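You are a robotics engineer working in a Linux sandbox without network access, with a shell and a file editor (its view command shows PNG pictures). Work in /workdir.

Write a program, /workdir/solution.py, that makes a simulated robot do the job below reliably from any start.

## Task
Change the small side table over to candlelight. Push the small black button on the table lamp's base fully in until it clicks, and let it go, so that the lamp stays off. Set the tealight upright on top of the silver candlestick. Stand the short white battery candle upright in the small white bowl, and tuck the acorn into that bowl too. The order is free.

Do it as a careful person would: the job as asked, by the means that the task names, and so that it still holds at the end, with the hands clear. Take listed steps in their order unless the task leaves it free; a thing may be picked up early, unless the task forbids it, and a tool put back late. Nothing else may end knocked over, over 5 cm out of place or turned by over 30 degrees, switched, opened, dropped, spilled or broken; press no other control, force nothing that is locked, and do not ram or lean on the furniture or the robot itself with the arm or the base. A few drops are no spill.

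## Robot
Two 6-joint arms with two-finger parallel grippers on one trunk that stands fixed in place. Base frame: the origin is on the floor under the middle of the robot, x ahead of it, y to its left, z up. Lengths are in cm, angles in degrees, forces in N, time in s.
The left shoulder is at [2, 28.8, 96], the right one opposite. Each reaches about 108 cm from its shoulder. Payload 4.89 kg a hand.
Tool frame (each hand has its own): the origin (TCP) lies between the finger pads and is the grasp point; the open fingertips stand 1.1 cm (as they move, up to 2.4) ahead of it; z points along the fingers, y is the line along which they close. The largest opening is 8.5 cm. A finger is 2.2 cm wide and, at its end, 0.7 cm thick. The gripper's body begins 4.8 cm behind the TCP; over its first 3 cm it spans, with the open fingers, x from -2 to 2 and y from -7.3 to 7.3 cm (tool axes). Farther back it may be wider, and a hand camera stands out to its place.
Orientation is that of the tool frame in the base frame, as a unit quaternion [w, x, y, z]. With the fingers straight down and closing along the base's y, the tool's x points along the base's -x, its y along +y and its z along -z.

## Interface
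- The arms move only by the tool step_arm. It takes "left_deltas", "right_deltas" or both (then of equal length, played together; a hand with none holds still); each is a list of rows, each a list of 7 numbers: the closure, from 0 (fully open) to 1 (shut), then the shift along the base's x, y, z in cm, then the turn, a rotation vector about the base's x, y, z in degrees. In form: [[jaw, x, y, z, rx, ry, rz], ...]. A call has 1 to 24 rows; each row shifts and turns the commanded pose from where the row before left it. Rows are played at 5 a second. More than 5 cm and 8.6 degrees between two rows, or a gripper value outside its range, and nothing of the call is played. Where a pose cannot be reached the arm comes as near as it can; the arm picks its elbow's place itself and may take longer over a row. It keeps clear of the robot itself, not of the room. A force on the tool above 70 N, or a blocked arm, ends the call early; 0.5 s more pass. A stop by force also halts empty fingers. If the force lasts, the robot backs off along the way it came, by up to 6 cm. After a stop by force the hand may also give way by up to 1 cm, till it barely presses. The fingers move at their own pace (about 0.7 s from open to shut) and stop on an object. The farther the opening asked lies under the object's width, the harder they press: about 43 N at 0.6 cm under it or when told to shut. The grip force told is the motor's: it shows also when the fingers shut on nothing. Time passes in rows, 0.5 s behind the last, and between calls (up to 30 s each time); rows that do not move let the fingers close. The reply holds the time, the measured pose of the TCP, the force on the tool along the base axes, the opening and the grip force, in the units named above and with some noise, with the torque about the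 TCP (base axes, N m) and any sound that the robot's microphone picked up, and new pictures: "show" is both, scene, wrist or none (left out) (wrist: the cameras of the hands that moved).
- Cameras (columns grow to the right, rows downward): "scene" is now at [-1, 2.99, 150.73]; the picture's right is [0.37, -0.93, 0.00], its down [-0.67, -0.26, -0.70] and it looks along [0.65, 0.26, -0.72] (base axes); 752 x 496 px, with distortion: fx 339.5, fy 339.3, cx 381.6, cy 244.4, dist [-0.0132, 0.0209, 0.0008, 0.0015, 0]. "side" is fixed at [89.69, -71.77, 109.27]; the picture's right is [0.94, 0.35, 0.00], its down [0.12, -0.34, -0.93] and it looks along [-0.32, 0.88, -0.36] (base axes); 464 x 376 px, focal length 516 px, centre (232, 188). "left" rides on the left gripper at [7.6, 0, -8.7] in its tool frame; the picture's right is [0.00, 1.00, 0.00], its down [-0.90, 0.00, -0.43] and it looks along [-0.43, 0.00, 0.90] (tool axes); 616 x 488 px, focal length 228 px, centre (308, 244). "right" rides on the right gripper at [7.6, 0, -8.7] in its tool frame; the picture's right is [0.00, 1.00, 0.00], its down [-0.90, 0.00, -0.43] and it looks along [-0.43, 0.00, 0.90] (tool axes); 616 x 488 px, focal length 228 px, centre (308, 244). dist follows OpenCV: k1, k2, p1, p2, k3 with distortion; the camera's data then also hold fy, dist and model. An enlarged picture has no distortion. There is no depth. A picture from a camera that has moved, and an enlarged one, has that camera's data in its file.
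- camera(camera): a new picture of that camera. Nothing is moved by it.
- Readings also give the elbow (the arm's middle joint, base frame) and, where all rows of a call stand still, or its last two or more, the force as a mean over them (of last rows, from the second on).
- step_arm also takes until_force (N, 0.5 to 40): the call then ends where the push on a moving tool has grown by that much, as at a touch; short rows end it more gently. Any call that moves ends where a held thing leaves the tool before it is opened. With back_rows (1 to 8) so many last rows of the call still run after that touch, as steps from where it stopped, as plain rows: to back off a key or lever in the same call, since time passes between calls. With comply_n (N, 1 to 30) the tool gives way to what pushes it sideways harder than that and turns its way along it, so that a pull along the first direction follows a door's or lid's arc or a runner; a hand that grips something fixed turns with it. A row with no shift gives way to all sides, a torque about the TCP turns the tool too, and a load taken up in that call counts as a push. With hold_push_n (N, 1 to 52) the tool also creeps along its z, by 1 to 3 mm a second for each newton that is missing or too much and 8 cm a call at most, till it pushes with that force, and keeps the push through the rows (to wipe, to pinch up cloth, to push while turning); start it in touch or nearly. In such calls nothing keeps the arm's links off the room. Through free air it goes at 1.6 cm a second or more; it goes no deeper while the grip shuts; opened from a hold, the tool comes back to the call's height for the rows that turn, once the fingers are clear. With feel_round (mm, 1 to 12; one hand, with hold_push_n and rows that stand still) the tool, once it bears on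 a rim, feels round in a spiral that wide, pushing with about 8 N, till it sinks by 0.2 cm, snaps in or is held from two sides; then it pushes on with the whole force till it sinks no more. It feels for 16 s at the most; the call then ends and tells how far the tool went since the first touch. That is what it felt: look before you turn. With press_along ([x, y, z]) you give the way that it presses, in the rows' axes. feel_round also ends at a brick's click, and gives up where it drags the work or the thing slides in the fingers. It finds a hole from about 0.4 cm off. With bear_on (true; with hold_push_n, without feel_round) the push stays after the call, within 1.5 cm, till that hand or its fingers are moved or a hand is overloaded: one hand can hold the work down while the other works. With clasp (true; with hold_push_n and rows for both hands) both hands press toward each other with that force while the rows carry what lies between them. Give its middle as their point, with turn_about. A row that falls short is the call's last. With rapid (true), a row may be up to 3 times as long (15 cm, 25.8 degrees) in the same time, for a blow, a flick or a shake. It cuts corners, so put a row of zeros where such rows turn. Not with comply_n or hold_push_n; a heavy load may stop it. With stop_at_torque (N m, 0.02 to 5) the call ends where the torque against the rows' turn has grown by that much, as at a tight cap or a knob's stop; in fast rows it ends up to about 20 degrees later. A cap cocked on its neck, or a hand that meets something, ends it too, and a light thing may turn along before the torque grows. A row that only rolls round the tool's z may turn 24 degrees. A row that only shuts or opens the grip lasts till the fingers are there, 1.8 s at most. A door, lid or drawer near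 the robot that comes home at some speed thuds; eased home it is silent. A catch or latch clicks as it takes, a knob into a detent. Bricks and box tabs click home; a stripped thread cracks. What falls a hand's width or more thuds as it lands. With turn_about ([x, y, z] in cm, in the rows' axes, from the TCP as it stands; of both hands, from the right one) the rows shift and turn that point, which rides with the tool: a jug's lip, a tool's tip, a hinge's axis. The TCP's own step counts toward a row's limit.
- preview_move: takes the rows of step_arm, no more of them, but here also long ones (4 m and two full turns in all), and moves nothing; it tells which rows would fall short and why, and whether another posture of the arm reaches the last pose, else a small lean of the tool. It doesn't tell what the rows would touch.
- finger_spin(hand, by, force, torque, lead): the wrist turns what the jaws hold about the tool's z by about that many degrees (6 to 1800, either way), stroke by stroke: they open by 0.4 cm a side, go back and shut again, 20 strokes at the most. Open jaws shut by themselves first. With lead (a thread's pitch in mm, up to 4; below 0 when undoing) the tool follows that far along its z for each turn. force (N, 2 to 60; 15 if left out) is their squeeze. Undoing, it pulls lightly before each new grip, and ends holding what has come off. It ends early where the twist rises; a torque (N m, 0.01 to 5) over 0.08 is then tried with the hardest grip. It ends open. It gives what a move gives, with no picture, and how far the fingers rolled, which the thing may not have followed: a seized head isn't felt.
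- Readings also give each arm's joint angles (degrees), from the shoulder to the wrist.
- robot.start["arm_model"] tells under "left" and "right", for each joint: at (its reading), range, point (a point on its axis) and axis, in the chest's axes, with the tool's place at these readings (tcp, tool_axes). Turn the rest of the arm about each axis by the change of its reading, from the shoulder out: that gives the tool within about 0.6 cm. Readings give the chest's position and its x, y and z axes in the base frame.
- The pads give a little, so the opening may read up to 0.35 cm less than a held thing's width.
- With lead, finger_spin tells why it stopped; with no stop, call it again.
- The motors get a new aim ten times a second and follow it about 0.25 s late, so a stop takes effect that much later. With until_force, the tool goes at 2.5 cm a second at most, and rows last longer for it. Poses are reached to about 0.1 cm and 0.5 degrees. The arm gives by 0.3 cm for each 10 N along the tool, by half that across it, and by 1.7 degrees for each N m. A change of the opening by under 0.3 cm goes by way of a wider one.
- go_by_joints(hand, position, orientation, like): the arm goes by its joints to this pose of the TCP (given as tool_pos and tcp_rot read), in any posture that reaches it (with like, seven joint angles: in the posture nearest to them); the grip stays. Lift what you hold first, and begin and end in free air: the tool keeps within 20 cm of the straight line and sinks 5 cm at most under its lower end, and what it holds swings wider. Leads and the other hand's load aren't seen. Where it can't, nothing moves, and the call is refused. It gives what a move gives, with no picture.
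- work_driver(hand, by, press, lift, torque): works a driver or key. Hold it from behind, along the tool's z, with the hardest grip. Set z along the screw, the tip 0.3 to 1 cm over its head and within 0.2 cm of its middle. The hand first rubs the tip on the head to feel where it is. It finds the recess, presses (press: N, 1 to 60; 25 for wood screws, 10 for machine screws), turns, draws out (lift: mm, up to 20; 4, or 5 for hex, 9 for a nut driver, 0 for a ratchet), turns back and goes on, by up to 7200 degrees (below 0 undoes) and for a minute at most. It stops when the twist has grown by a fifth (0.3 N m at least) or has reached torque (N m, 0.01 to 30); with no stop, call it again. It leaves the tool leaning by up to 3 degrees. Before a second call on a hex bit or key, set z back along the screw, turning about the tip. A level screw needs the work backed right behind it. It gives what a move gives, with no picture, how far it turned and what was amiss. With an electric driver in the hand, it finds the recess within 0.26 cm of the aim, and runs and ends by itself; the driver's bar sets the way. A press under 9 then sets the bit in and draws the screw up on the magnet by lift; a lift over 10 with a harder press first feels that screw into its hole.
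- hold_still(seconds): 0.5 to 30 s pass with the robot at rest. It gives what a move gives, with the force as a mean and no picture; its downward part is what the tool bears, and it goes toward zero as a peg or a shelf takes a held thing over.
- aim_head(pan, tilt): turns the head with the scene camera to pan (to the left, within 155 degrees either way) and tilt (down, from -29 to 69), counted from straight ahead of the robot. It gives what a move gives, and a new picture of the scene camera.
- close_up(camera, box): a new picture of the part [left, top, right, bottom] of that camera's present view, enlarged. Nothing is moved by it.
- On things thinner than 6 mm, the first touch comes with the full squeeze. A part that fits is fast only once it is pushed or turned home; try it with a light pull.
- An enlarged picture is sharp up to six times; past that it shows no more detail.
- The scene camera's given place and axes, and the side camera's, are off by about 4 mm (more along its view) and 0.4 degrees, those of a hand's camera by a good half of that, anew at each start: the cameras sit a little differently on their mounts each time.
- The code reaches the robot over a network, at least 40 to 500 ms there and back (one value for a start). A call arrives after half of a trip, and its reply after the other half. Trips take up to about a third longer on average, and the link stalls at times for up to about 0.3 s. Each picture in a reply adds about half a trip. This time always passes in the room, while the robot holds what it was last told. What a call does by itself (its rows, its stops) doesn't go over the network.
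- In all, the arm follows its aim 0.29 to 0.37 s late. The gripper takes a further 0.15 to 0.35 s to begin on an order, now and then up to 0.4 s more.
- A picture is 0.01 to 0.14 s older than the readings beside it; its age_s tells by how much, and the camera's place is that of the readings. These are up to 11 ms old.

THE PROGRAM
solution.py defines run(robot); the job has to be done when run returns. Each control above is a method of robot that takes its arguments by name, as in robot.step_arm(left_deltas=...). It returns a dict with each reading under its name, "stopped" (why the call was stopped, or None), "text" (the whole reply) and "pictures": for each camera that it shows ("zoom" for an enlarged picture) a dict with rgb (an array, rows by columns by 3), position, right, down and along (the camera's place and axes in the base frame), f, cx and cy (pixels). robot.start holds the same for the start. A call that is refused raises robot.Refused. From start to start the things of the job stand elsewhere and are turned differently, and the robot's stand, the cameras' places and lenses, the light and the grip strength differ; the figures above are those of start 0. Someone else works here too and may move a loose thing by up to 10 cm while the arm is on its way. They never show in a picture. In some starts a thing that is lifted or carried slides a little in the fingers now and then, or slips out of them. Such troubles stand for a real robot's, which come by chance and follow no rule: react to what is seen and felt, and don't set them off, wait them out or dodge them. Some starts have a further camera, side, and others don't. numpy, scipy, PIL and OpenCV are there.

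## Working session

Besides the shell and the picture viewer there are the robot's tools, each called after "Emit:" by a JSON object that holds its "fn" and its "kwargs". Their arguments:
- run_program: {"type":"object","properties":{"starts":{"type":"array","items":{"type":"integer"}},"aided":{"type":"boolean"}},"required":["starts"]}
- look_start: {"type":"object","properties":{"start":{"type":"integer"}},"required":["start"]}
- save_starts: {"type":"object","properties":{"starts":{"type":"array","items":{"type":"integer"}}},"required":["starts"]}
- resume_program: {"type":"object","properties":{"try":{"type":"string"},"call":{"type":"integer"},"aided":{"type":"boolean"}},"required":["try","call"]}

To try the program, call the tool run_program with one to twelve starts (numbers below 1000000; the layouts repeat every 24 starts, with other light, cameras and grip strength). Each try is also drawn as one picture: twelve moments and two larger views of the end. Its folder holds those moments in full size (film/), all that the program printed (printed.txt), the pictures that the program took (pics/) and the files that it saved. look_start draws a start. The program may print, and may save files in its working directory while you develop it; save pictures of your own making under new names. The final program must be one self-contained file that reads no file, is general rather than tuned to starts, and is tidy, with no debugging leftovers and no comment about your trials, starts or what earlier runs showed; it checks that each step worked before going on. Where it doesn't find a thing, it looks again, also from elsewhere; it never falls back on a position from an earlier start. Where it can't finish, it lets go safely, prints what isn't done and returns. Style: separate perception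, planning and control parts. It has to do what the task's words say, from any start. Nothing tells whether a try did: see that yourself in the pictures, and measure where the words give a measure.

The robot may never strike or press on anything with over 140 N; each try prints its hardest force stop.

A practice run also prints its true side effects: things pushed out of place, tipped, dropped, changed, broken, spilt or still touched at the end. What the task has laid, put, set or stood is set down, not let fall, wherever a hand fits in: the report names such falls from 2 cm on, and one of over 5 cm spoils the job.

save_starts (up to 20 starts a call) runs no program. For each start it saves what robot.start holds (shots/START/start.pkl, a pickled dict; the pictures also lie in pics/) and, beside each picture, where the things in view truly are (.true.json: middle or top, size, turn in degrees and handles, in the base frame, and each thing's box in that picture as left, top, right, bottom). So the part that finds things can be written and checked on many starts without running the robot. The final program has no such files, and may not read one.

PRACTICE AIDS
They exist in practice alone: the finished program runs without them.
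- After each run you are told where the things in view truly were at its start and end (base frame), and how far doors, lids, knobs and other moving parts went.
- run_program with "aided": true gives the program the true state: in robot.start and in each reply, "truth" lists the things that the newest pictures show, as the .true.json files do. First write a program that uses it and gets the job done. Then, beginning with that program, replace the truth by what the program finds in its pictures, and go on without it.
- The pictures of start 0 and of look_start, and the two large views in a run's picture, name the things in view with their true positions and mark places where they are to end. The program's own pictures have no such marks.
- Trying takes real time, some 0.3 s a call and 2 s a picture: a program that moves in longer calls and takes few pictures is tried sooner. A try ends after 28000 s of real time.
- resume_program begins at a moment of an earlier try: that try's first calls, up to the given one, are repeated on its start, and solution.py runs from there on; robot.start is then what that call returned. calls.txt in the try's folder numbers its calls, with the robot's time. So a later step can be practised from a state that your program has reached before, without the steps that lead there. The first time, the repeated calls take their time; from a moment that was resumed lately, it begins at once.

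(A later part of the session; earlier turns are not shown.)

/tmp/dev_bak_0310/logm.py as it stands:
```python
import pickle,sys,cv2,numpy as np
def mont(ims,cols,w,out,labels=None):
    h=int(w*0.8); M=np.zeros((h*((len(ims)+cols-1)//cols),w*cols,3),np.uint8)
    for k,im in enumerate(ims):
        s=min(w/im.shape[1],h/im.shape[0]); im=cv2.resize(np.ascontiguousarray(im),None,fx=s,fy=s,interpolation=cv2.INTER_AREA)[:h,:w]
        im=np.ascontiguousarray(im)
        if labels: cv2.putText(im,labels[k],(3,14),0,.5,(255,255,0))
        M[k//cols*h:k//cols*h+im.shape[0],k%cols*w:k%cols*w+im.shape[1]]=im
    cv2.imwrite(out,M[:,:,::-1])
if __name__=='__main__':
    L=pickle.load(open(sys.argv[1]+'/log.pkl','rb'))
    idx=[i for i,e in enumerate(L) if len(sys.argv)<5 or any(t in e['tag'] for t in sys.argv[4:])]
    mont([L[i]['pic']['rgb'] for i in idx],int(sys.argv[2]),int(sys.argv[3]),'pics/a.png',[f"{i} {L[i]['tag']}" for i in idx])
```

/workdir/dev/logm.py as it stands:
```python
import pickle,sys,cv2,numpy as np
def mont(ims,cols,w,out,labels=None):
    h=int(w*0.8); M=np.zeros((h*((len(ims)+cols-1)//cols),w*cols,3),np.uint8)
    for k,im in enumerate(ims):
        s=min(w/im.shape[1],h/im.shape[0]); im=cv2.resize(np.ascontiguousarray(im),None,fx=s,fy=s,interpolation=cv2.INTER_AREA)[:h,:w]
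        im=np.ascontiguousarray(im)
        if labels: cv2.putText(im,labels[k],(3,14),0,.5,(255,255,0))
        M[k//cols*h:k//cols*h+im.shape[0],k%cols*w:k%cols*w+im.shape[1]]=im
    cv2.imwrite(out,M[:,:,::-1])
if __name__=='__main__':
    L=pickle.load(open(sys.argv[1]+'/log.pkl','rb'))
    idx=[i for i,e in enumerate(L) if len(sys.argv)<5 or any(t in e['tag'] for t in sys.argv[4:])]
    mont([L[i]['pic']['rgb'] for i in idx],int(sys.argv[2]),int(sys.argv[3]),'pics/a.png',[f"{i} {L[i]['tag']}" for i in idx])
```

Emit:
{"fn": "run_program", "kwargs": {"starts": [78,79,80,81,82,83,84,85,86,87,88,89]}}

```text
start 78: the program ran to its end; ended at 186 s after 81 calls; force stops 0; side effects: none; picture: runs/030_start78/film.png
truly, at the start (base frame, cm): table lamp switch middle [71.9, 19.4, 64.3], slid to -0.0 (shut 0.0, open 0.3); tealight middle [70.5, -6.0, 61.8], turned 0.0 degrees; candlestick middle [59.0, 10.5, 68.0], turned 0.0 degrees; short battery candle middle [78.6, -4.0, 65.9], turned 16.0 degrees; acorn bowl top [60.0, -2.0, 61.4], turned 0.0 degrees; acorn middle [69.4, -0.9, 62.5], turned 104.0 degrees; small bowl middle [60.0, -2.0, 63.5], turned 0.0 degrees; table lamp middle [69.1, 24.0, 94.3], turned 0.0 degrees
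truly, at the end (base frame, cm): table lamp switch middle [71.9, 19.4, 64.3], slid to -0.0 (shut 0.0, open 0.3); tealight middle [59.1, 10.4, 75.8], turned -50.0 degrees; candlestick middle [59.0, 10.5, 68.0], turned 0.0 degrees; short battery candle middle [59.6, -1.5, 66.3], turned 17.0 degrees; acorn bowl top [60.0, -2.0, 61.4], turned 0.0 degrees; acorn middle [62.2, -4.4, 63.8], turned 82.0 degrees; small bowl middle [60.0, -2.0, 63.5], turned 0.0 degrees; table lamp middle [69.1, 24.0, 94.3], turned 0.0 degrees
truly, parts that move: table lamp switch slides from 0 (shut) to 3 (open) mm: -0 at the start, -0 to 2.8 on the way, -0 at the end
The job is done.

start 79: the program ran to its end; ended at 231 s after 85 calls; force stops 0; side effects: none; picture: runs/030_start79/film.png
truly, at the start (base frame, cm): table lamp switch middle [76.9, 19.4, 64.3], slid to -0.0 (shut 0.0, open 0.3); tealight middle [75.6, -4.0, 61.8], turned 72.0 degrees; candlestick middle [64.0, 10.5, 68.0], turned 0.0 degrees; short battery candle middle [84.0, -5.0, 65.9], turned 0.0 degrees; acorn bowl top [65.0, -2.0, 61.4], turned 0.0 degrees; acorn middle [82.0, 3.0, 62.5], turned 0.0 degrees; small bowl middle [65.0, -2.0, 63.5], turned 0.0 degrees; table lamp middle [74.1, 24.0, 94.3], turned 0.0 degrees
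truly, at the end (base frame, cm): table lamp switch middle [76.9, 19.4, 64.3], slid to -0.0 (shut 0.0, open 0.3); tealight middle [64.0, 10.6, 75.8], turned 12.0 degrees; candlestick middle [64.0, 10.5, 68.0], turned 0.0 degrees; short battery candle middle [64.5, -1.7, 66.3], turned 1.0 degrees; acorn bowl top [65.0, -2.0, 61.4], turned 0.0 degrees; acorn middle [67.3, -4.5, 63.8], turned 20.0 degrees; small bowl middle [65.0, -2.0, 63.5], turned 0.0 degrees; table lamp middle [74.1, 24.0, 94.3], turned 0.0 degrees
truly, parts that move: table lamp switch slides from 0 (shut) to 3 (open) mm: -0 at the start, -0 to 2.8 on the way, -0 at the end
The job is done.

start 80: the program ran to its end; ended at 190 s after 87 calls; force stops 0; side effects: none; picture: runs/030_start80/film.png
truly, at the start (base frame, cm): table lamp switch middle [71.9, 19.4, 64.3], slid to -0.0 (shut 0.0, open 0.3); tealight middle [70.5, -6.0, 61.8], turned 0.0 degrees; candlestick middle [59.0, 10.5, 68.0], turned 0.0 degrees; short battery candle middle [79.1, -3.7, 65.9], turned 114.0 degrees; acorn bowl top [60.0, -2.0, 61.4], turned 0.0 degrees; acorn middle [77.0, 3.0, 62.5], turned 0.0 degrees; small bowl middle [60.0, -2.0, 63.5], turned 0.0 degrees; table lamp middle [69.1, 24.0, 94.3], turned 0.0 degrees
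truly, at the end (base frame, cm): table lamp switch middle [71.9, 19.4, 64.3], slid to -0.0 (shut 0.0, open 0.3); tealight middle [58.9, 10.5, 75.8], turned -40.0 degrees; candlestick middle [59.0, 10.5, 68.0], turned 0.0 degrees; short battery candle middle [59.4, -1.7, 66.3], turned 114.0 degrees; acorn bowl top [60.0, -2.0, 61.4], turned 0.0 degrees; acorn middle [62.5, -4.3, 63.9], turned 5.0 degrees; small bowl middle [60.0, -2.0, 63.5], turned 0.0 degrees; table lamp middle [69.1, 24.0, 94.3], turned 0.0 degrees
truly, parts that move: table lamp switch slides from 0 (shut) to 3 (open) mm: -0 at the start, -0 to 2.8 on the way, -0 at the end
The job is done.

start 81: the program ran to its end; ended at 180 s after 84 calls; force stops 0; side effects: none; picture: runs/030_start81/film.png
truly, at the start (base frame, cm): table lamp switch middle [71.9, 19.4, 64.3], slid to -0.0 (shut 0.0, open 0.3); tealight middle [70.5, -6.0, 61.8], turned 0.0 degrees; candlestick middle [59.0, 10.5, 68.0], turned 0.0 degrees; short battery candle middle [79.0, -5.0, 65.9], turned 0.0 degrees; acorn bowl top [60.0, -2.0, 61.4], turned 0.0 degrees; acorn middle [70.2, -1.1, 62.5], turned 77.0 degrees; small bowl middle [60.0, -2.0, 63.5], turned 0.0 degrees; table lamp middle [69.1, 24.0, 94.3], turned 0.0 degrees
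truly, at the end (base frame, cm): table lamp switch middle [71.9, 19.4, 64.3], slid to -0.0 (shut 0.0, open 0.3); tealight middle [59.0, 10.5, 75.8], turned -40.0 degrees; candlestick middle [59.0, 10.5, 68.0], turned 0.0 degrees; short battery candle middle [59.4, -1.7, 66.3], turned -1.0 degrees; acorn bowl top [60.0, -2.0, 61.4], turned -1.0 degrees; acorn middle [62.1, -4.7, 63.8], turned 67.0 degrees; small bowl middle [60.0, -2.0, 63.5], turned -1.0 degrees; table lamp middle [69.1, 24.0, 94.3], turned 0.0 degrees
truly, parts that move: table lamp switch slides from 0 (shut) to 3 (open) mm: -0 at the start, -0 to 2.8 on the way, -0 at the end
The job is done.

start 82: the program ran to its end; ended at 214 s after 92 calls; force stops 0; side effects: none; picture: runs/030_start82/film.png
truly, at the start (base frame, cm): table lamp switch middle [71.9, 19.4, 64.3], slid to -0.0 (shut 0.0, open 0.3); tealight middle [72.2, -3.5, 61.8], turned -14.0 degrees; candlestick middle [59.0, 10.5, 68.0], turned 0.0 degrees; short battery candle middle [79.0, -5.0, 65.9], turned 0.0 degrees; acorn bowl top [60.0, -2.0, 61.4], turned 0.0 degrees; acorn middle [77.0, 3.0, 62.5], turned 0.0 degrees; small bowl middle [60.0, -2.0, 63.5], turned 0.0 degrees; table lamp middle [69.1, 24.0, 94.3], turned 0.0 degrees
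truly, at the end (base frame, cm): table lamp switch middle [71.9, 19.4, 64.3], slid to -0.0 (shut 0.0, open 0.3); tealight middle [59.0, 10.3, 75.8], turned -16.0 degrees; candlestick middle [59.0, 10.5, 68.0], turned 0.0 degrees; short battery candle middle [59.5, -1.7, 66.3], turned 0.0 degrees; acorn bowl top [60.0, -2.0, 61.4], turned -1.0 degrees; acorn middle [62.1, -4.7, 63.8], turned 3.0 degrees; small bowl middle [60.0, -2.0, 63.5], turned -1.0 degrees; table lamp middle [69.1, 24.0, 94.3], turned 0.0 degrees
truly, parts that move: table lamp switch slides from 0 (shut) to 3 (open) mm: -0 at the start, -0 to 2.8 on the way, -0 at the end
The job is done.

start 83: the program ran to its end; ended at 196 s after 82 calls; force stops 0; side effects: none; picture: runs/030_start83/film.png
truly, at the start (base frame, cm): table lamp switch middle [71.9, 19.4, 64.3], slid to -0.0 (shut 0.0, open 0.3); tealight middle [71.7, -4.4, 61.8], turned 99.0 degrees; candlestick middle [59.0, 10.5, 68.0], turned 0.0 degrees; short battery candle middle [79.0, -5.0, 65.9], turned 0.0 degrees; acorn bowl top [60.0, -2.0, 61.4], turned 0.0 degrees; acorn middle [77.0, 3.0, 62.5], turned 0.0 degrees; small bowl middle [60.0, -2.0, 63.5], turned 0.0 degrees; table lamp middle [69.1, 24.0, 94.3], turned 0.0 degrees
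truly, at the end (base frame, cm): table lamp switch middle [71.9, 19.4, 64.3], slid to -0.0 (shut 0.0, open 0.3); tealight middle [59.0, 10.5, 75.8], turned 49.0 degrees; candlestick middle [59.0, 10.5, 68.0], turned 0.0 degrees; short battery candle middle [59.4, -1.8, 66.3], turned 4.0 degrees; acorn bowl top [60.0, -2.0, 61.4], turned 0.0 degrees; acorn middle [63.1, -3.4, 63.8], turned -10.0 degrees; small bowl middle [60.0, -2.0, 63.5], turned 0.0 degrees; table lamp middle [69.1, 24.0, 94.3], turned 0.0 degrees
truly, parts that move: table lamp switch slides from 0 (shut) to 3 (open) mm: -0 at the start, -0 to 2.8 on the way, -0 at the end
The job is done.

start 84: the program ran to its end; ended at 206 s after 85 calls; force stops 0; side effects: none; picture: runs/030_start84/film.png
truly, at the start (base frame, cm): table lamp switch middle [71.9, 19.4, 64.3], slid to -0.0 (shut 0.0, open 0.3); tealight middle [70.5, -6.0, 61.8], turned 0.0 degrees; candlestick middle [59.0, 10.5, 68.0], turned 0.0 degrees; short battery candle middle [79.0, -5.0, 65.9], turned 0.0 degrees; acorn bowl top [60.0, -2.0, 61.4], turned 0.0 degrees; acorn middle [71.7, -0.4, 62.5], turned 26.0 degrees; small bowl middle [60.0, -2.0, 63.5], turned 0.0 degrees; table lamp middle [69.1, 24.0, 94.3], turned 0.0 degrees
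truly, at the end (base frame, cm): table lamp switch middle [71.9, 19.4, 64.3], slid to -0.0 (shut 0.0, open 0.3); tealight middle [59.1, 10.6, 75.8], turned -40.0 degrees; candlestick middle [59.0, 10.5, 68.0], turned 0.0 degrees; short battery candle middle [59.4, -1.6, 66.3], turned -5.0 degrees; acorn bowl top [60.0, -2.0, 61.4], turned -2.0 degrees; acorn middle [62.3, -4.4, 63.8], turned 38.0 degrees; small bowl middle [60.0, -2.0, 63.5], turned -2.0 degrees; table lamp middle [69.1, 24.0, 94.3], turned 0.0 degrees
truly, parts that move: table lamp switch slides from 0 (shut) to 3 (open) mm: -0 at the start, -0 to 2.8 on the way, -0 at the end
The job is done.

start 85: the program ran to its end; ended at 191 s after 89 calls; force stops 0; side effects: none; picture: runs/030_start85/film.png
truly, at the start (base frame, cm): table lamp switch middle [71.9, 19.4, 64.3], slid to -0.0 (shut 0.0, open 0.3); tealight middle [70.0, -4.6, 61.8], turned 66.0 degrees; candlestick middle [59.0, 10.5, 68.0], turned 0.0 degrees; short battery candle middle [76.9, -6.3, 65.9], turned -2.0 degrees; acorn bowl top [60.0, -2.0, 61.4], turned 0.0 degrees; acorn middle [77.0, 3.0, 62.5], turned 0.0 degrees; small bowl middle [60.0, -2.0, 63.5], turned 0.0 degrees; table lamp middle [69.1, 24.0, 94.3], turned 0.0 degrees
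truly, at the end (base frame, cm): table lamp switch middle [71.9, 19.4, 64.3], slid to -0.0 (shut 0.0, open 0.3); tealight middle [59.0, 10.6, 75.8], turned 56.0 degrees; candlestick middle [59.0, 10.5, 68.0], turned 0.0 degrees; short battery candle middle [59.4, -1.6, 66.3], turned -2.0 degrees; acorn bowl top [60.0, -2.0, 61.4], turned 0.0 degrees; acorn middle [62.1, -4.7, 63.9], turned 5.0 degrees; small bowl middle [60.0, -2.0, 63.5], turned 0.0 degrees; table lamp middle [69.1, 24.0, 94.3], turned 0.0 degrees
truly, parts that move: table lamp switch slides from 0 (shut) to 3 (open) mm: -0 at the start, -0 to 2.8 on the way, -0 at the end
The job is done.

start 86: the program ran to its end; ended at 180 s after 82 calls; force stops 0; side effects: none; picture: runs/030_start86/film.png
truly, at the start (base frame, cm): table lamp switch middle [76.9, 19.4, 64.3], slid to -0.0 (shut 0.0, open 0.3); tealight middle [76.0, -2.0, 61.8], turned -22.0 degrees; candlestick middle [64.0, 10.5, 68.0], turned 0.0 degrees; short battery candle middle [84.0, -5.0, 65.9], turned 0.0 degrees; acorn bowl top [65.0, -2.0, 61.4], turned 0.0 degrees; acorn middle [82.0, 3.0, 62.5], turned 0.0 degrees; small bowl middle [65.0, -2.0, 63.5], turned 0.0 degrees; table lamp middle [74.1, 24.0, 94.3], turned 0.0 degrees
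truly, at the end (base frame, cm): table lamp switch middle [76.9, 19.4, 64.3], slid to -0.0 (shut 0.0, open 0.3); tealight middle [64.1, 10.5, 75.8], turned -87.0 degrees; candlestick middle [64.0, 10.5, 68.0], turned 0.0 degrees; short battery candle middle [64.5, -1.6, 66.3], turned 1.0 degrees; acorn bowl top [65.0, -2.0, 61.4], turned 0.0 degrees; acorn middle [67.6, -4.2, 63.9], turned 13.0 degrees; small bowl middle [65.0, -2.0, 63.5], turned 0.0 degrees; table lamp middle [74.1, 24.0, 94.3], turned 0.0 degrees
truly, parts that move: table lamp switch slides from 0 (shut) to 3 (open) mm: -0 at the start, -0 to 2.8 on the way, -0 at the end
The job is done.

start 87: the program ran to its end; ended at 208 s after 87 calls; force stops 0; side effects: none; picture: runs/030_start87/film.png
truly, at the start (base frame, cm): table lamp switch middle [76.9, 19.4, 64.3], slid to -0.0 (shut 0.0, open 0.3); tealight middle [76.3, -4.4, 61.8], turned -134.0 degrees; candlestick middle [64.0, 10.5, 68.0], turned 0.0 degrees; short battery candle middle [84.0, -5.0, 65.9], turned 0.0 degrees; acorn bowl top [65.0, -2.0, 61.4], turned 0.0 degrees; acorn middle [82.0, 3.0, 62.5], turned 0.0 degrees; small bowl middle [65.0, -2.0, 63.5], turned 0.0 degrees; table lamp middle [74.1, 24.0, 94.3], turned 0.0 degrees
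truly, at the end (base frame, cm): table lamp switch middle [76.9, 19.4, 64.3], slid to -0.0 (shut 0.0, open 0.3); tealight middle [64.0, 10.5, 75.8], turned 176.0 degrees; candlestick middle [64.0, 10.5, 68.0], turned 0.0 degrees; short battery candle middle [64.3, -1.9, 66.3], turned 0.0 degrees; acorn bowl top [65.0, -2.0, 61.4], turned 0.0 degrees; acorn middle [68.0, -3.6, 63.8], turned 16.0 degrees; small bowl middle [65.0, -2.0, 63.5], turned 0.0 degrees; table lamp middle [74.1, 24.0, 94.3], turned 0.0 degrees
truly, parts that move: table lamp switch slides from 0 (shut) to 3 (open) mm: -0 at the start, -0 to 2.8 on the way, -0 at the end
The job is done.

start 88: the program ran to its end; ended at 196 s after 94 calls; force stops 0; side effects: none; picture: runs/030_start88/film.png
truly, at the start (base frame, cm): table lamp switch middle [76.9, 19.4, 64.3], slid to -0.0 (shut 0.0, open 0.3); tealight middle [75.6, -3.7, 61.8], turned 9.0 degrees; candlestick middle [64.0, 10.5, 68.0], turned 0.0 degrees; short battery candle middle [84.0, -5.0, 65.9], turned 0.0 degrees; acorn bowl top [65.0, -2.0, 61.4], turned 0.0 degrees; acorn middle [82.0, 3.0, 62.5], turned 0.0 degrees; small bowl middle [65.0, -2.0, 63.5], turned 0.0 degrees; table lamp middle [74.1, 24.0, 94.3], turned 0.0 degrees
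truly, at the end (base frame, cm): table lamp switch middle [76.9, 19.4, 64.3], slid to -0.0 (shut 0.0, open 0.3); tealight middle [64.0, 10.4, 75.8], turned -62.0 degrees; candlestick middle [64.0, 10.5, 68.0], turned 0.0 degrees; short battery candle middle [64.6, -1.7, 66.3], turned -1.0 degrees; acorn bowl top [65.1, -2.0, 61.4], turned 0.0 degrees; acorn middle [67.8, -4.2, 63.9], turned 10.0 degrees; small bowl middle [65.1, -2.0, 63.5], turned 0.0 degrees; table lamp middle [74.1, 24.0, 94.3], turned 0.0 degrees
truly, parts that move: table lamp switch slides from 0 (shut) to 3 (open) mm: -0 at the start, -0 to 2.8 on the way, -0 at the end
The job is done.

start 89: the program ran to its end; ended at 186 s after 85 calls; force stops 0; side effects: none; picture: runs/030_start89/film.png
truly, at the start (base frame, cm): table lamp switch middle [76.9, 19.4, 64.3], slid to -0.0 (shut 0.0, open 0.3); tealight middle [75.5, -6.0, 61.8], turned 0.0 degrees; candlestick middle [64.0, 10.5, 68.0], turned 0.0 degrees; short battery candle middle [84.0, -5.0, 65.9], turned 0.0 degrees; acorn bowl top [65.0, -2.0, 61.4], turned 0.0 degrees; acorn middle [79.8, 0.6, 62.5], turned 88.0 degrees; small bowl middle [65.0, -2.0, 63.5], turned 0.0 degrees; table lamp middle [74.1, 24.0, 94.3], turned 0.0 degrees
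truly, at the end (base frame, cm): table lamp switch middle [76.9, 19.4, 64.3], slid to -0.0 (shut 0.0, open 0.3); tealight middle [64.0, 10.5, 75.8], turned -40.0 degrees; candlestick middle [64.0, 10.5, 68.0], turned 0.0 degrees; short battery candle middle [64.5, -1.7, 66.3], turned 0.0 degrees; acorn bowl top [65.0, -2.1, 61.4], turned -1.0 degrees; acorn middle [67.6, -4.3, 63.8], turned 96.0 degrees; small bowl middle [65.0, -2.1, 63.5], turned -1.0 degrees; table lamp middle [74.1, 24.0, 94.3], turned 0.0 degrees
truly, parts that move: table lamp switch slides from 0 (shut) to 3 (open) mm: -0 at the start, -0 to 2.8 on the way, -0 at the end
The job is done.
```

View /workdir/runs/030_start87/film.png

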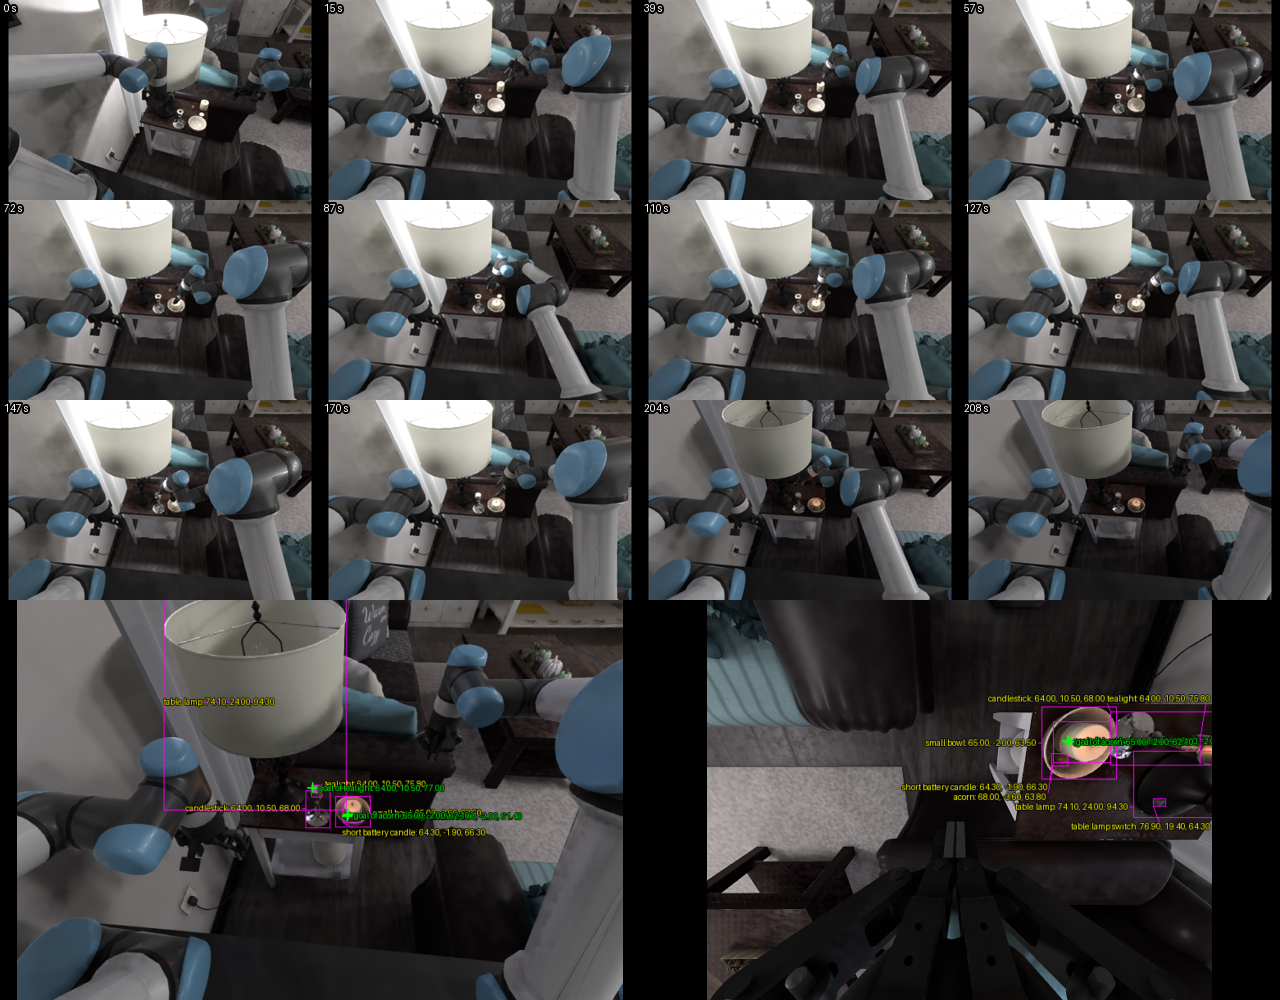

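```bash
cd /workdir/runs; ls 030_start87 030_start87/film; ls 030_start87/pics | tail -8; tail -5 030_start87/calls.txt | cut -c1-200; for d in 030_start*; do echo $d $(cat $d/printed.txt); done
```

```text
030_start87:
calls.txt
film
film.png
pics
printed.txt
solution.py

030_start87/film:
00_0s.png
01_15s.png
02_39s.png
03_57s.png
04_72s.png
05_87s.png
06_110s.png
07_127s.png
08_147s.png
09_170s.png
10_204s.png
11_208s.png
094_zoom.json
094_zoom.png
095_scene.json
095_scene.png
098_zoom.json
098_zoom.png
107_scene.json
107_scene.png
83 196.2 s step_arm
84 201.1 s step_arm
85 203.8 s step_arm
86 204.2 s camera
87 208.3 s step_arm
030_start78 The job is done.
030_start79 The job is done.
030_start80 The job is done.
030_start81 The job is done.
030_start82 The job is done.
030_start83 The job is done.
030_start84 The job is done.
030_start85 The job is done.
030_start86 The job is done.
030_start87 The job is done.
030_start88 The job is done.
030_start89 The job is done.
```

```bash
cd /workdir/dev; cat > ends.py <<'EOF'
import sys,glob,numpy as np,json
from PIL import Image
from logm import mont
ims=[];lab=[]
for d in sorted(glob.glob('/workdir/runs/'+sys.argv[1]+'_start*')):
    f=sorted(glob.glob(d+'/film/*.png'))[-1]; im=np.array(Image.open(f).convert('RGB')); h,w=im.shape[:2]
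    im=im[:int(h*.7),int(w*.2):int(w*.75)]
    ims.append(np.array(Image.fromarray((255*(im/255.)**.75).astype(np.uint8)).resize((308,244)))); lab.append(d.split('start')[-1])
    z=sorted(glob.glob(d+'/pics/*_zoom.png'))
    im=np.array(Image.open(z[-2]).convert('RGB').resize((308,244))); ims.append(im); lab.append('')
mont(ims,6,308,'/workdir/pics/a.png',lab)
EOF
python3 ends.py 030
```

```text
(no output)
```

View /workdir/pics/a.png

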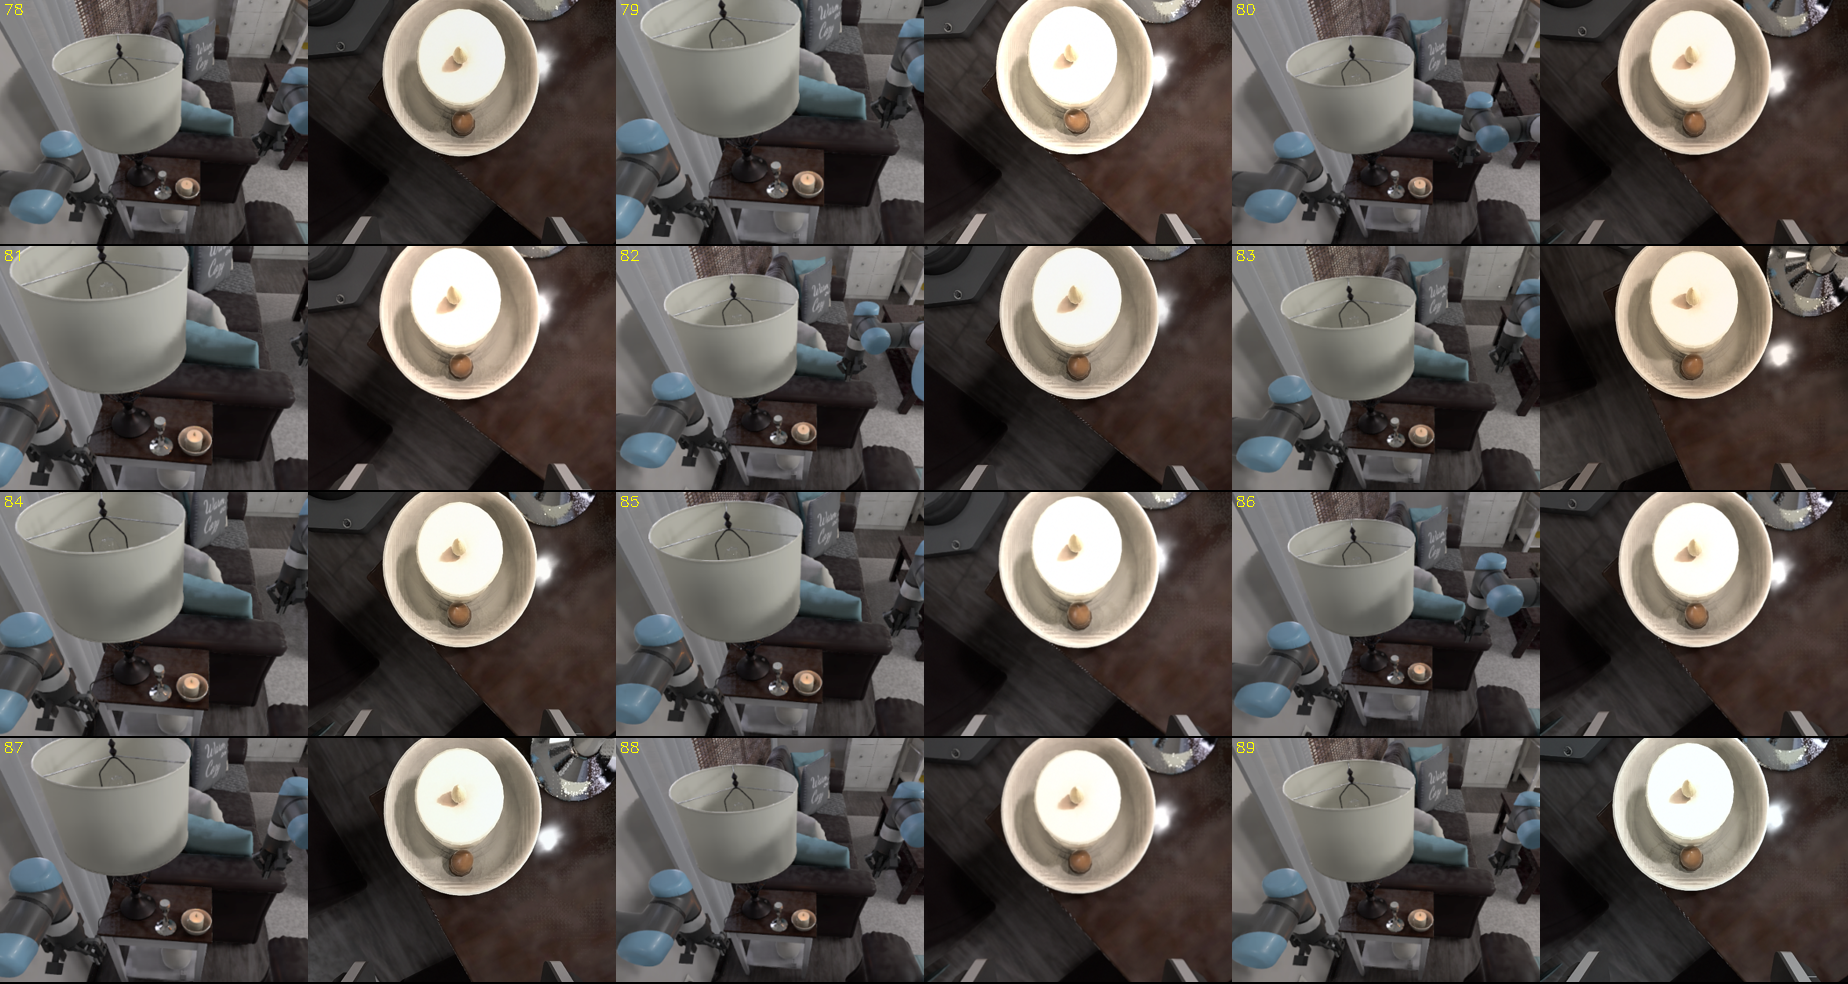

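Emit:
{"fn": "run_program", "kwargs": {"starts": [1010,2411,3812,5213,6614,8015,9416,10817,12218,13619,15020,16421]}}

```text
start 1010: the program ran to its end; ended at 202 s after 86 calls; force stops 0; side effects: none; picture: runs/031_start1010/film.png
truly, at the start (base frame, cm): table lamp switch middle [76.9, 19.4, 64.3], slid to -0.0 (shut 0.0, open 0.3); tealight middle [76.5, -1.7, 61.8], turned 65.0 degrees; candlestick middle [64.0, 10.5, 68.0], turned 0.0 degrees; short battery candle middle [84.0, -5.0, 65.9], turned 0.0 degrees; acorn bowl top [65.0, -2.0, 61.4], turned 0.0 degrees; acorn middle [82.0, 3.0, 62.5], turned 0.0 degrees; small bowl middle [65.0, -2.0, 63.5], turned 0.0 degrees; table lamp middle [74.1, 24.0, 94.3], turned 0.0 degrees
truly, at the end (base frame, cm): table lamp switch middle [76.9, 19.4, 64.3], slid to -0.0 (shut 0.0, open 0.3); tealight middle [64.2, 10.5, 75.8], turned 5.0 degrees; candlestick middle [64.0, 10.5, 68.0], turned 0.0 degrees; short battery candle middle [64.5, -1.7, 66.3], turned 1.0 degrees; acorn bowl top [65.1, -2.1, 61.4], turned 1.0 degrees; acorn middle [67.6, -4.3, 63.8], turned 15.0 degrees; small bowl middle [65.1, -2.1, 63.5], turned 1.0 degrees; table lamp middle [74.1, 24.0, 94.3], turned 0.0 degrees
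truly, parts that move: table lamp switch slides from 0 (shut) to 3 (open) mm: -0 at the start, -0 to 2.8 on the way, -0 at the end
The job is done.

start 2411: the program ran to its end; ended at 202 s after 85 calls; force stops 0; side effects: none; picture: runs/031_start2411/film.png
truly, at the start (base frame, cm): table lamp switch middle [71.9, 19.4, 64.3], slid to -0.0 (shut 0.0, open 0.3); tealight middle [71.7, -4.4, 61.8], turned 99.0 degrees; candlestick middle [59.0, 10.5, 68.0], turned 0.0 degrees; short battery candle middle [79.0, -5.0, 65.9], turned 0.0 degrees; acorn bowl top [60.0, -2.0, 61.4], turned 0.0 degrees; acorn middle [77.0, 3.0, 62.5], turned 0.0 degrees; small bowl middle [60.0, -2.0, 63.5], turned 0.0 degrees; table lamp middle [69.1, 24.0, 94.3], turned 0.0 degrees
truly, at the end (base frame, cm): table lamp switch middle [71.9, 19.4, 64.3], slid to -0.0 (shut 0.0, open 0.3); tealight middle [59.1, 10.5, 75.8], turned 49.0 degrees; candlestick middle [59.0, 10.5, 68.0], turned 0.0 degrees; short battery candle middle [59.5, -1.7, 66.3], turned 2.0 degrees; acorn bowl top [60.1, -2.1, 61.4], turned 1.0 degrees; acorn middle [62.5, -4.3, 63.8], turned 4.0 degrees; small bowl middle [60.1, -2.1, 63.5], turned 1.0 degrees; table lamp middle [69.1, 24.0, 94.3], turned 0.0 degrees
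truly, parts that move: table lamp switch slides from 0 (shut) to 3 (open) mm: -0 at the start, -0 to 2.8 on the way, -0 at the end
The job is done.

start 3812: the program ran to its end; ended at 184 s after 85 calls; force stops 0; side effects: none; picture: runs/031_start3812/film.png
truly, at the start (base frame, cm): table lamp switch middle [76.9, 19.4, 64.3], slid to -0.0 (shut 0.0, open 0.3); tealight middle [77.1, -4.4, 61.8], turned -86.0 degrees; candlestick middle [64.0, 10.5, 68.0], turned 0.0 degrees; short battery candle middle [84.0, -5.0, 65.9], turned 0.0 degrees; acorn bowl top [65.0, -2.0, 61.4], turned 0.0 degrees; acorn middle [82.0, 3.0, 62.5], turned 0.0 degrees; small bowl middle [65.0, -2.0, 63.5], turned 0.0 degrees; table lamp middle [74.1, 24.0, 94.3], turned 0.0 degrees
truly, at the end (base frame, cm): table lamp switch middle [76.9, 19.4, 64.3], slid to -0.0 (shut 0.0, open 0.3); tealight middle [64.0, 10.5, 75.8], turned -125.0 degrees; candlestick middle [64.0, 10.5, 68.0], turned 0.0 degrees; short battery candle middle [64.4, -1.8, 66.3], turned 1.0 degrees; acorn middle [68.1, -3.4, 63.8], turned 18.0 degrees; small bowl middle [65.0, -2.0, 63.5], turned 1.0 degrees; table lamp middle [74.1, 24.0, 94.3], turned 0.0 degrees
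truly, parts that move: table lamp switch slides from 0 (shut) to 3 (open) mm: -0 at the start, -0 to 2.8 on the way, -0 at the end
The job is done.

start 5213: the program ran to its end; ended at 181 s after 83 calls; force stops 0; side effects: none; picture: runs/031_start5213/film.png
truly, at the start (base frame, cm): table lamp switch middle [76.9, 19.4, 64.3], slid to -0.0 (shut 0.0, open 0.3); tealight middle [75.5, -6.0, 61.8], turned 0.0 degrees; candlestick middle [64.0, 10.5, 68.0], turned 0.0 degrees; short battery candle middle [84.0, -5.0, 65.9], turned 0.0 degrees; acorn bowl top [65.0, -2.0, 61.4], turned 0.0 degrees; acorn middle [74.6, -0.5, 62.5], turned 157.0 degrees; small bowl middle [65.0, -2.0, 63.5], turned 0.0 degrees; table lamp middle [74.1, 24.0, 94.3], turned 0.0 degrees
truly, at the end (base frame, cm): table lamp switch middle [76.9, 19.4, 64.3], slid to -0.0 (shut 0.0, open 0.3); tealight middle [64.0, 10.4, 75.8], turned -40.0 degrees; candlestick middle [64.0, 10.5, 68.0], turned 0.0 degrees; short battery candle middle [64.5, -1.5, 66.3], turned 1.0 degrees; acorn bowl top [65.0, -2.0, 61.4], turned 0.0 degrees; acorn middle [67.1, -4.6, 63.8], turned 137.0 degrees; small bowl middle [65.0, -2.0, 63.5], turned 0.0 degrees; table lamp middle [74.1, 24.0, 94.3], turned 0.0 degrees
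truly, parts that move: table lamp switch slides from 0 (shut) to 3 (open) mm: -0 at the start, -0 to 2.8 on the way, -0 at the end
The job is done.

start 6614: the program ran to its end; ended at 181 s after 85 calls; force stops 0; side effects: none; picture: runs/031_start6614/film.png
truly, at the start (base frame, cm): table lamp switch middle [76.9, 19.4, 64.3], slid to -0.0 (shut 0.0, open 0.3); tealight middle [76.0, -2.0, 61.8], turned -22.0 degrees; candlestick middle [64.0, 10.5, 68.0], turned 0.0 degrees; short battery candle middle [84.0, -5.0, 65.9], turned 0.0 degrees; acorn bowl top [65.0, -2.0, 61.4], turned 0.0 degrees; acorn middle [82.0, 3.0, 62.5], turned 0.0 degrees; small bowl middle [65.0, -2.0, 63.5], turned 0.0 degrees; table lamp middle [74.1, 24.0, 94.3], turned 0.0 degrees
truly, at the end (base frame, cm): table lamp switch middle [76.9, 19.4, 64.3], slid to -0.0 (shut 0.0, open 0.3); tealight middle [64.1, 10.5, 75.8], turned -92.0 degrees; candlestick middle [64.0, 10.5, 68.0], turned 0.0 degrees; short battery candle middle [64.6, -1.9, 66.3], turned 0.0 degrees; acorn bowl top [65.0, -2.2, 61.4], turned -2.0 degrees; acorn middle [67.4, -4.7, 64.0], turned 12.0 degrees; small bowl middle [65.0, -2.2, 63.5], turned -2.0 degrees; table lamp middle [74.1, 24.0, 94.3], turned 0.0 degrees
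truly, parts that move: table lamp switch slides from 0 (shut) to 3 (open) mm: -0 at the start, -0 to 2.8 on the way, -0 at the end
The job is done.

start 8015: the program ran to its end; ended at 204 s after 86 calls; force stops 0; side effects: none; picture: runs/031_start8015/film.png
truly, at the start (base frame, cm): table lamp switch middle [71.9, 19.4, 64.3], slid to -0.0 (shut 0.0, open 0.3); tealight middle [71.3, -1.7, 61.8], turned 129.0 degrees; candlestick middle [59.0, 10.5, 68.0], turned 0.0 degrees; short battery candle middle [79.0, -5.8, 65.9], turned 93.0 degrees; acorn bowl top [60.0, -2.0, 61.4], turned 0.0 degrees; acorn middle [77.0, 3.0, 62.5], turned 0.0 degrees; small bowl middle [60.0, -2.0, 63.5], turned 0.0 degrees; table lamp middle [69.1, 24.0, 94.3], turned 0.0 degrees
truly, at the end (base frame, cm): table lamp switch middle [71.9, 19.4, 64.3], slid to -0.0 (shut 0.0, open 0.3); tealight middle [59.0, 10.4, 75.8], turned 59.0 degrees; candlestick middle [59.0, 10.5, 68.0], turned 0.0 degrees; short battery candle middle [59.5, -1.7, 66.3], turned 96.0 degrees; acorn bowl top [60.0, -2.0, 61.4], turned 0.0 degrees; acorn middle [62.2, -4.7, 63.9], turned -1.0 degrees; small bowl middle [60.0, -2.0, 63.5], turned 0.0 degrees; table lamp middle [69.1, 24.0, 94.3], turned 0.0 degrees
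truly, parts that move: table lamp switch slides from 0 (shut) to 3 (open) mm: -0 at the start, -0 to 2.8 on the way, -0 at the end
The job is done.

start 9416: the program ran to its end; ended at 195 s after 87 calls; force stops 0; side effects: none; picture: runs/031_start9416/film.png
truly, at the start (base frame, cm): table lamp switch middle [71.9, 19.4, 64.3], slid to -0.0 (shut 0.0, open 0.3); tealight middle [70.5, -6.0, 61.8], turned 0.0 degrees; candlestick middle [59.0, 10.5, 68.0], turned 0.0 degrees; short battery candle middle [79.1, -3.7, 65.9], turned 114.0 degrees; acorn bowl top [60.0, -2.0, 61.4], turned 0.0 degrees; acorn middle [77.0, 3.0, 62.5], turned 0.0 degrees; small bowl middle [60.0, -2.0, 63.5], turned 0.0 degrees; table lamp middle [69.1, 24.0, 94.3], turned 0.0 degrees
truly, at the end (base frame, cm): table lamp switch middle [71.9, 19.4, 64.3], slid to -0.0 (shut 0.0, open 0.3); tealight middle [59.0, 10.5, 75.8], turned -50.0 degrees; candlestick middle [59.0, 10.5, 68.0], turned 0.0 degrees; short battery candle middle [59.5, -1.5, 66.3], turned 114.0 degrees; acorn bowl top [60.0, -2.0, 61.4], turned 0.0 degrees; acorn middle [61.9, -4.8, 63.8], turned -4.0 degrees; small bowl middle [60.0, -2.0, 63.5], turned 0.0 degrees; table lamp middle [69.1, 24.0, 94.3], turned 0.0 degrees
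truly, parts that move: table lamp switch slides from 0 (shut) to 3 (open) mm: -0 at the start, -0 to 2.8 on the way, -0 at the end
The job is done.

start 10817: the program ran to its end; ended at 191 s after 84 calls; force stops 0; side effects: none; picture: runs/031_start10817/film.png
truly, at the start (base frame, cm): table lamp switch middle [76.9, 19.4, 64.3], slid to -0.0 (shut 0.0, open 0.3); tealight middle [75.5, -6.0, 61.8], turned 0.0 degrees; candlestick middle [64.0, 10.5, 68.0], turned 0.0 degrees; short battery candle middle [84.0, -5.0, 65.9], turned 0.0 degrees; acorn bowl top [65.0, -2.0, 61.4], turned 0.0 degrees; acorn middle [79.8, 0.6, 62.5], turned 88.0 degrees; small bowl middle [65.0, -2.0, 63.5], turned 0.0 degrees; table lamp middle [74.1, 24.0, 94.3], turned 0.0 degrees
truly, at the end (base frame, cm): table lamp switch middle [76.9, 19.4, 64.3], slid to -0.0 (shut 0.0, open 0.3); tealight middle [64.0, 10.5, 75.8], turned -40.0 degrees; candlestick middle [64.0, 10.5, 68.0], turned 0.0 degrees; short battery candle middle [64.4, -1.6, 66.3], turned -10.0 degrees; acorn middle [67.5, -4.0, 63.7], turned 96.0 degrees; small bowl middle [65.0, -2.0, 63.5], turned 0.0 degrees; table lamp middle [74.1, 24.0, 94.3], turned 0.0 degrees
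truly, parts that move: table lamp switch slides from 0 (shut) to 3 (open) mm: -0 at the start, -0 to 2.8 on the way, -0 at the end
The job is done.

start 12218: the program ran to its end; ended at 210 s after 91 calls; force stops 0; side effects: none; picture: runs/031_start12218/film.png
truly, at the start (base frame, cm): table lamp switch middle [76.9, 19.4, 64.3], slid to -0.0 (shut 0.0, open 0.3); tealight middle [76.5, -1.7, 61.8], turned 65.0 degrees; candlestick middle [64.0, 10.5, 68.0], turned 0.0 degrees; short battery candle middle [84.0, -5.0, 65.9], turned 0.0 degrees; acorn bowl top [65.0, -2.0, 61.4], turned 0.0 degrees; acorn middle [82.0, 3.0, 62.5], turned 0.0 degrees; small bowl middle [65.0, -2.0, 63.5], turned 0.0 degrees; table lamp middle [74.1, 24.0, 94.3], turned 0.0 degrees
truly, at the end (base frame, cm): table lamp switch middle [76.9, 19.4, 64.3], slid to -0.0 (shut 0.0, open 0.3); tealight middle [64.1, 10.5, 75.8], turned 58.0 degrees; candlestick middle [64.0, 10.5, 68.0], turned 0.0 degrees; short battery candle middle [64.5, -1.6, 66.3], turned 0.0 degrees; acorn bowl top [65.0, -2.0, 61.4], turned 0.0 degrees; acorn middle [67.6, -4.1, 63.9], turned 12.0 degrees; small bowl middle [65.0, -2.0, 63.5], turned 0.0 degrees; table lamp middle [74.1, 24.0, 94.3], turned 0.0 degrees
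truly, parts that move: table lamp switch slides from 0 (shut) to 3 (open) mm: -0 at the start, -0 to 2.8 on the way, -0 at the end
The job is done.

start 13619: the program ran to its end; ended at 191 s after 91 calls; force stops 0; side effects: none; picture: runs/031_start13619/film.png
truly, at the start (base frame, cm): table lamp switch middle [71.9, 19.4, 64.3], slid to -0.0 (shut 0.0, open 0.3); tealight middle [71.7, -4.4, 61.8], turned 99.0 degrees; candlestick middle [59.0, 10.5, 68.0], turned 0.0 degrees; short battery candle middle [79.0, -5.0, 65.9], turned 0.0 degrees; acorn bowl top [60.0, -2.0, 61.4], turned 0.0 degrees; acorn middle [77.0, 3.0, 62.5], turned 0.0 degrees; small bowl middle [60.0, -2.0, 63.5], turned 0.0 degrees; table lamp middle [69.1, 24.0, 94.3], turned 0.0 degrees
truly, at the end (base frame, cm): table lamp switch middle [71.9, 19.4, 64.3], slid to -0.0 (shut 0.0, open 0.3); tealight middle [59.1, 10.5, 75.8], turned 84.0 degrees; candlestick middle [59.0, 10.5, 68.0], turned 0.0 degrees; short battery candle middle [59.6, -1.7, 66.3], turned 0.0 degrees; acorn bowl top [60.0, -2.0, 61.4], turned 0.0 degrees; acorn middle [62.7, -4.3, 64.0], turned 0.0 degrees; small bowl middle [60.0, -2.0, 63.5], turned 0.0 degrees; table lamp middle [69.1, 24.0, 94.3], turned 0.0 degrees
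truly, parts that move: table lamp switch slides from 0 (shut) to 3 (open) mm: -0 at the start, -0 to 2.8 on the way, -0 at the end
The job is done.

start 15020: the program ran to its end; ended at 201 s after 87 calls; force stops 0; side effects: none; picture: runs/031_start15020/film.png
truly, at the start (base frame, cm): table lamp switch middle [76.9, 19.4, 64.3], slid to -0.0 (shut 0.0, open 0.3); tealight middle [77.1, -4.4, 61.8], turned -86.0 degrees; candlestick middle [64.0, 10.5, 68.0], turned 0.0 degrees; short battery candle middle [84.0, -5.0, 65.9], turned 0.0 degrees; acorn bowl top [65.0, -2.0, 61.4], turned 0.0 degrees; acorn middle [82.0, 3.0, 62.5], turned 0.0 degrees; small bowl middle [65.0, -2.0, 63.5], turned 0.0 degrees; table lamp middle [74.1, 24.0, 94.3], turned 0.0 degrees
truly, at the end (base frame, cm): table lamp switch middle [76.9, 19.4, 64.3], slid to -0.0 (shut 0.0, open 0.3); tealight middle [64.1, 10.5, 75.8], turned -125.0 degrees; candlestick middle [64.0, 10.5, 68.0], turned 0.0 degrees; short battery candle middle [64.6, -1.8, 66.3], turned -3.0 degrees; acorn bowl top [65.1, -2.2, 61.4], turned -2.0 degrees; acorn middle [67.6, -4.6, 64.0], turned 13.0 degrees; small bowl middle [65.1, -2.2, 63.5], turned -2.0 degrees; table lamp middle [74.1, 24.0, 94.3], turned 0.0 degrees
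truly, parts that move: table lamp switch slides from 0 (shut) to 3 (open) mm: -0 at the start, -0 to 2.8 on the way, -0 at the end
The job is done.

start 16421: the program ran to its end; ended at 218 s after 80 calls; force stops 0; side effects: none; picture: runs/031_start16421/film.png
truly, at the start (base frame, cm): table lamp switch middle [76.9, 19.4, 64.3], slid to -0.0 (shut 0.0, open 0.3); tealight middle [75.5, -6.0, 61.8], turned 0.0 degrees; candlestick middle [64.0, 10.5, 68.0], turned 0.0 degrees; short battery candle middle [84.0, -5.0, 65.9], turned 0.0 degrees; acorn bowl top [65.0, -2.0, 61.4], turned 0.0 degrees; acorn middle [74.6, -0.5, 62.5], turned 157.0 degrees; small bowl middle [65.0, -2.0, 63.5], turned 0.0 degrees; table lamp middle [74.1, 24.0, 94.3], turned 0.0 degrees
truly, at the end (base frame, cm): table lamp switch middle [76.9, 19.4, 64.3], slid to -0.0 (shut 0.0, open 0.3); tealight middle [64.2, 10.6, 75.8], turned -40.0 degrees; candlestick middle [64.0, 10.5, 68.0], turned 0.0 degrees; short battery candle middle [64.5, -1.7, 66.3], turned 0.0 degrees; acorn bowl top [65.0, -2.0, 61.4], turned 1.0 degrees; acorn middle [67.7, -4.2, 64.0], turned 148.0 degrees; small bowl middle [65.0, -2.0, 63.5], turned 1.0 degrees; table lamp middle [74.1, 24.0, 94.3], turned 0.0 degrees
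truly, parts that move: table lamp switch slides from 0 (shut) to 3 (open) mm: -0 at the start, -0 to 2.8 on the way, -0 at the end
The job is done.
```

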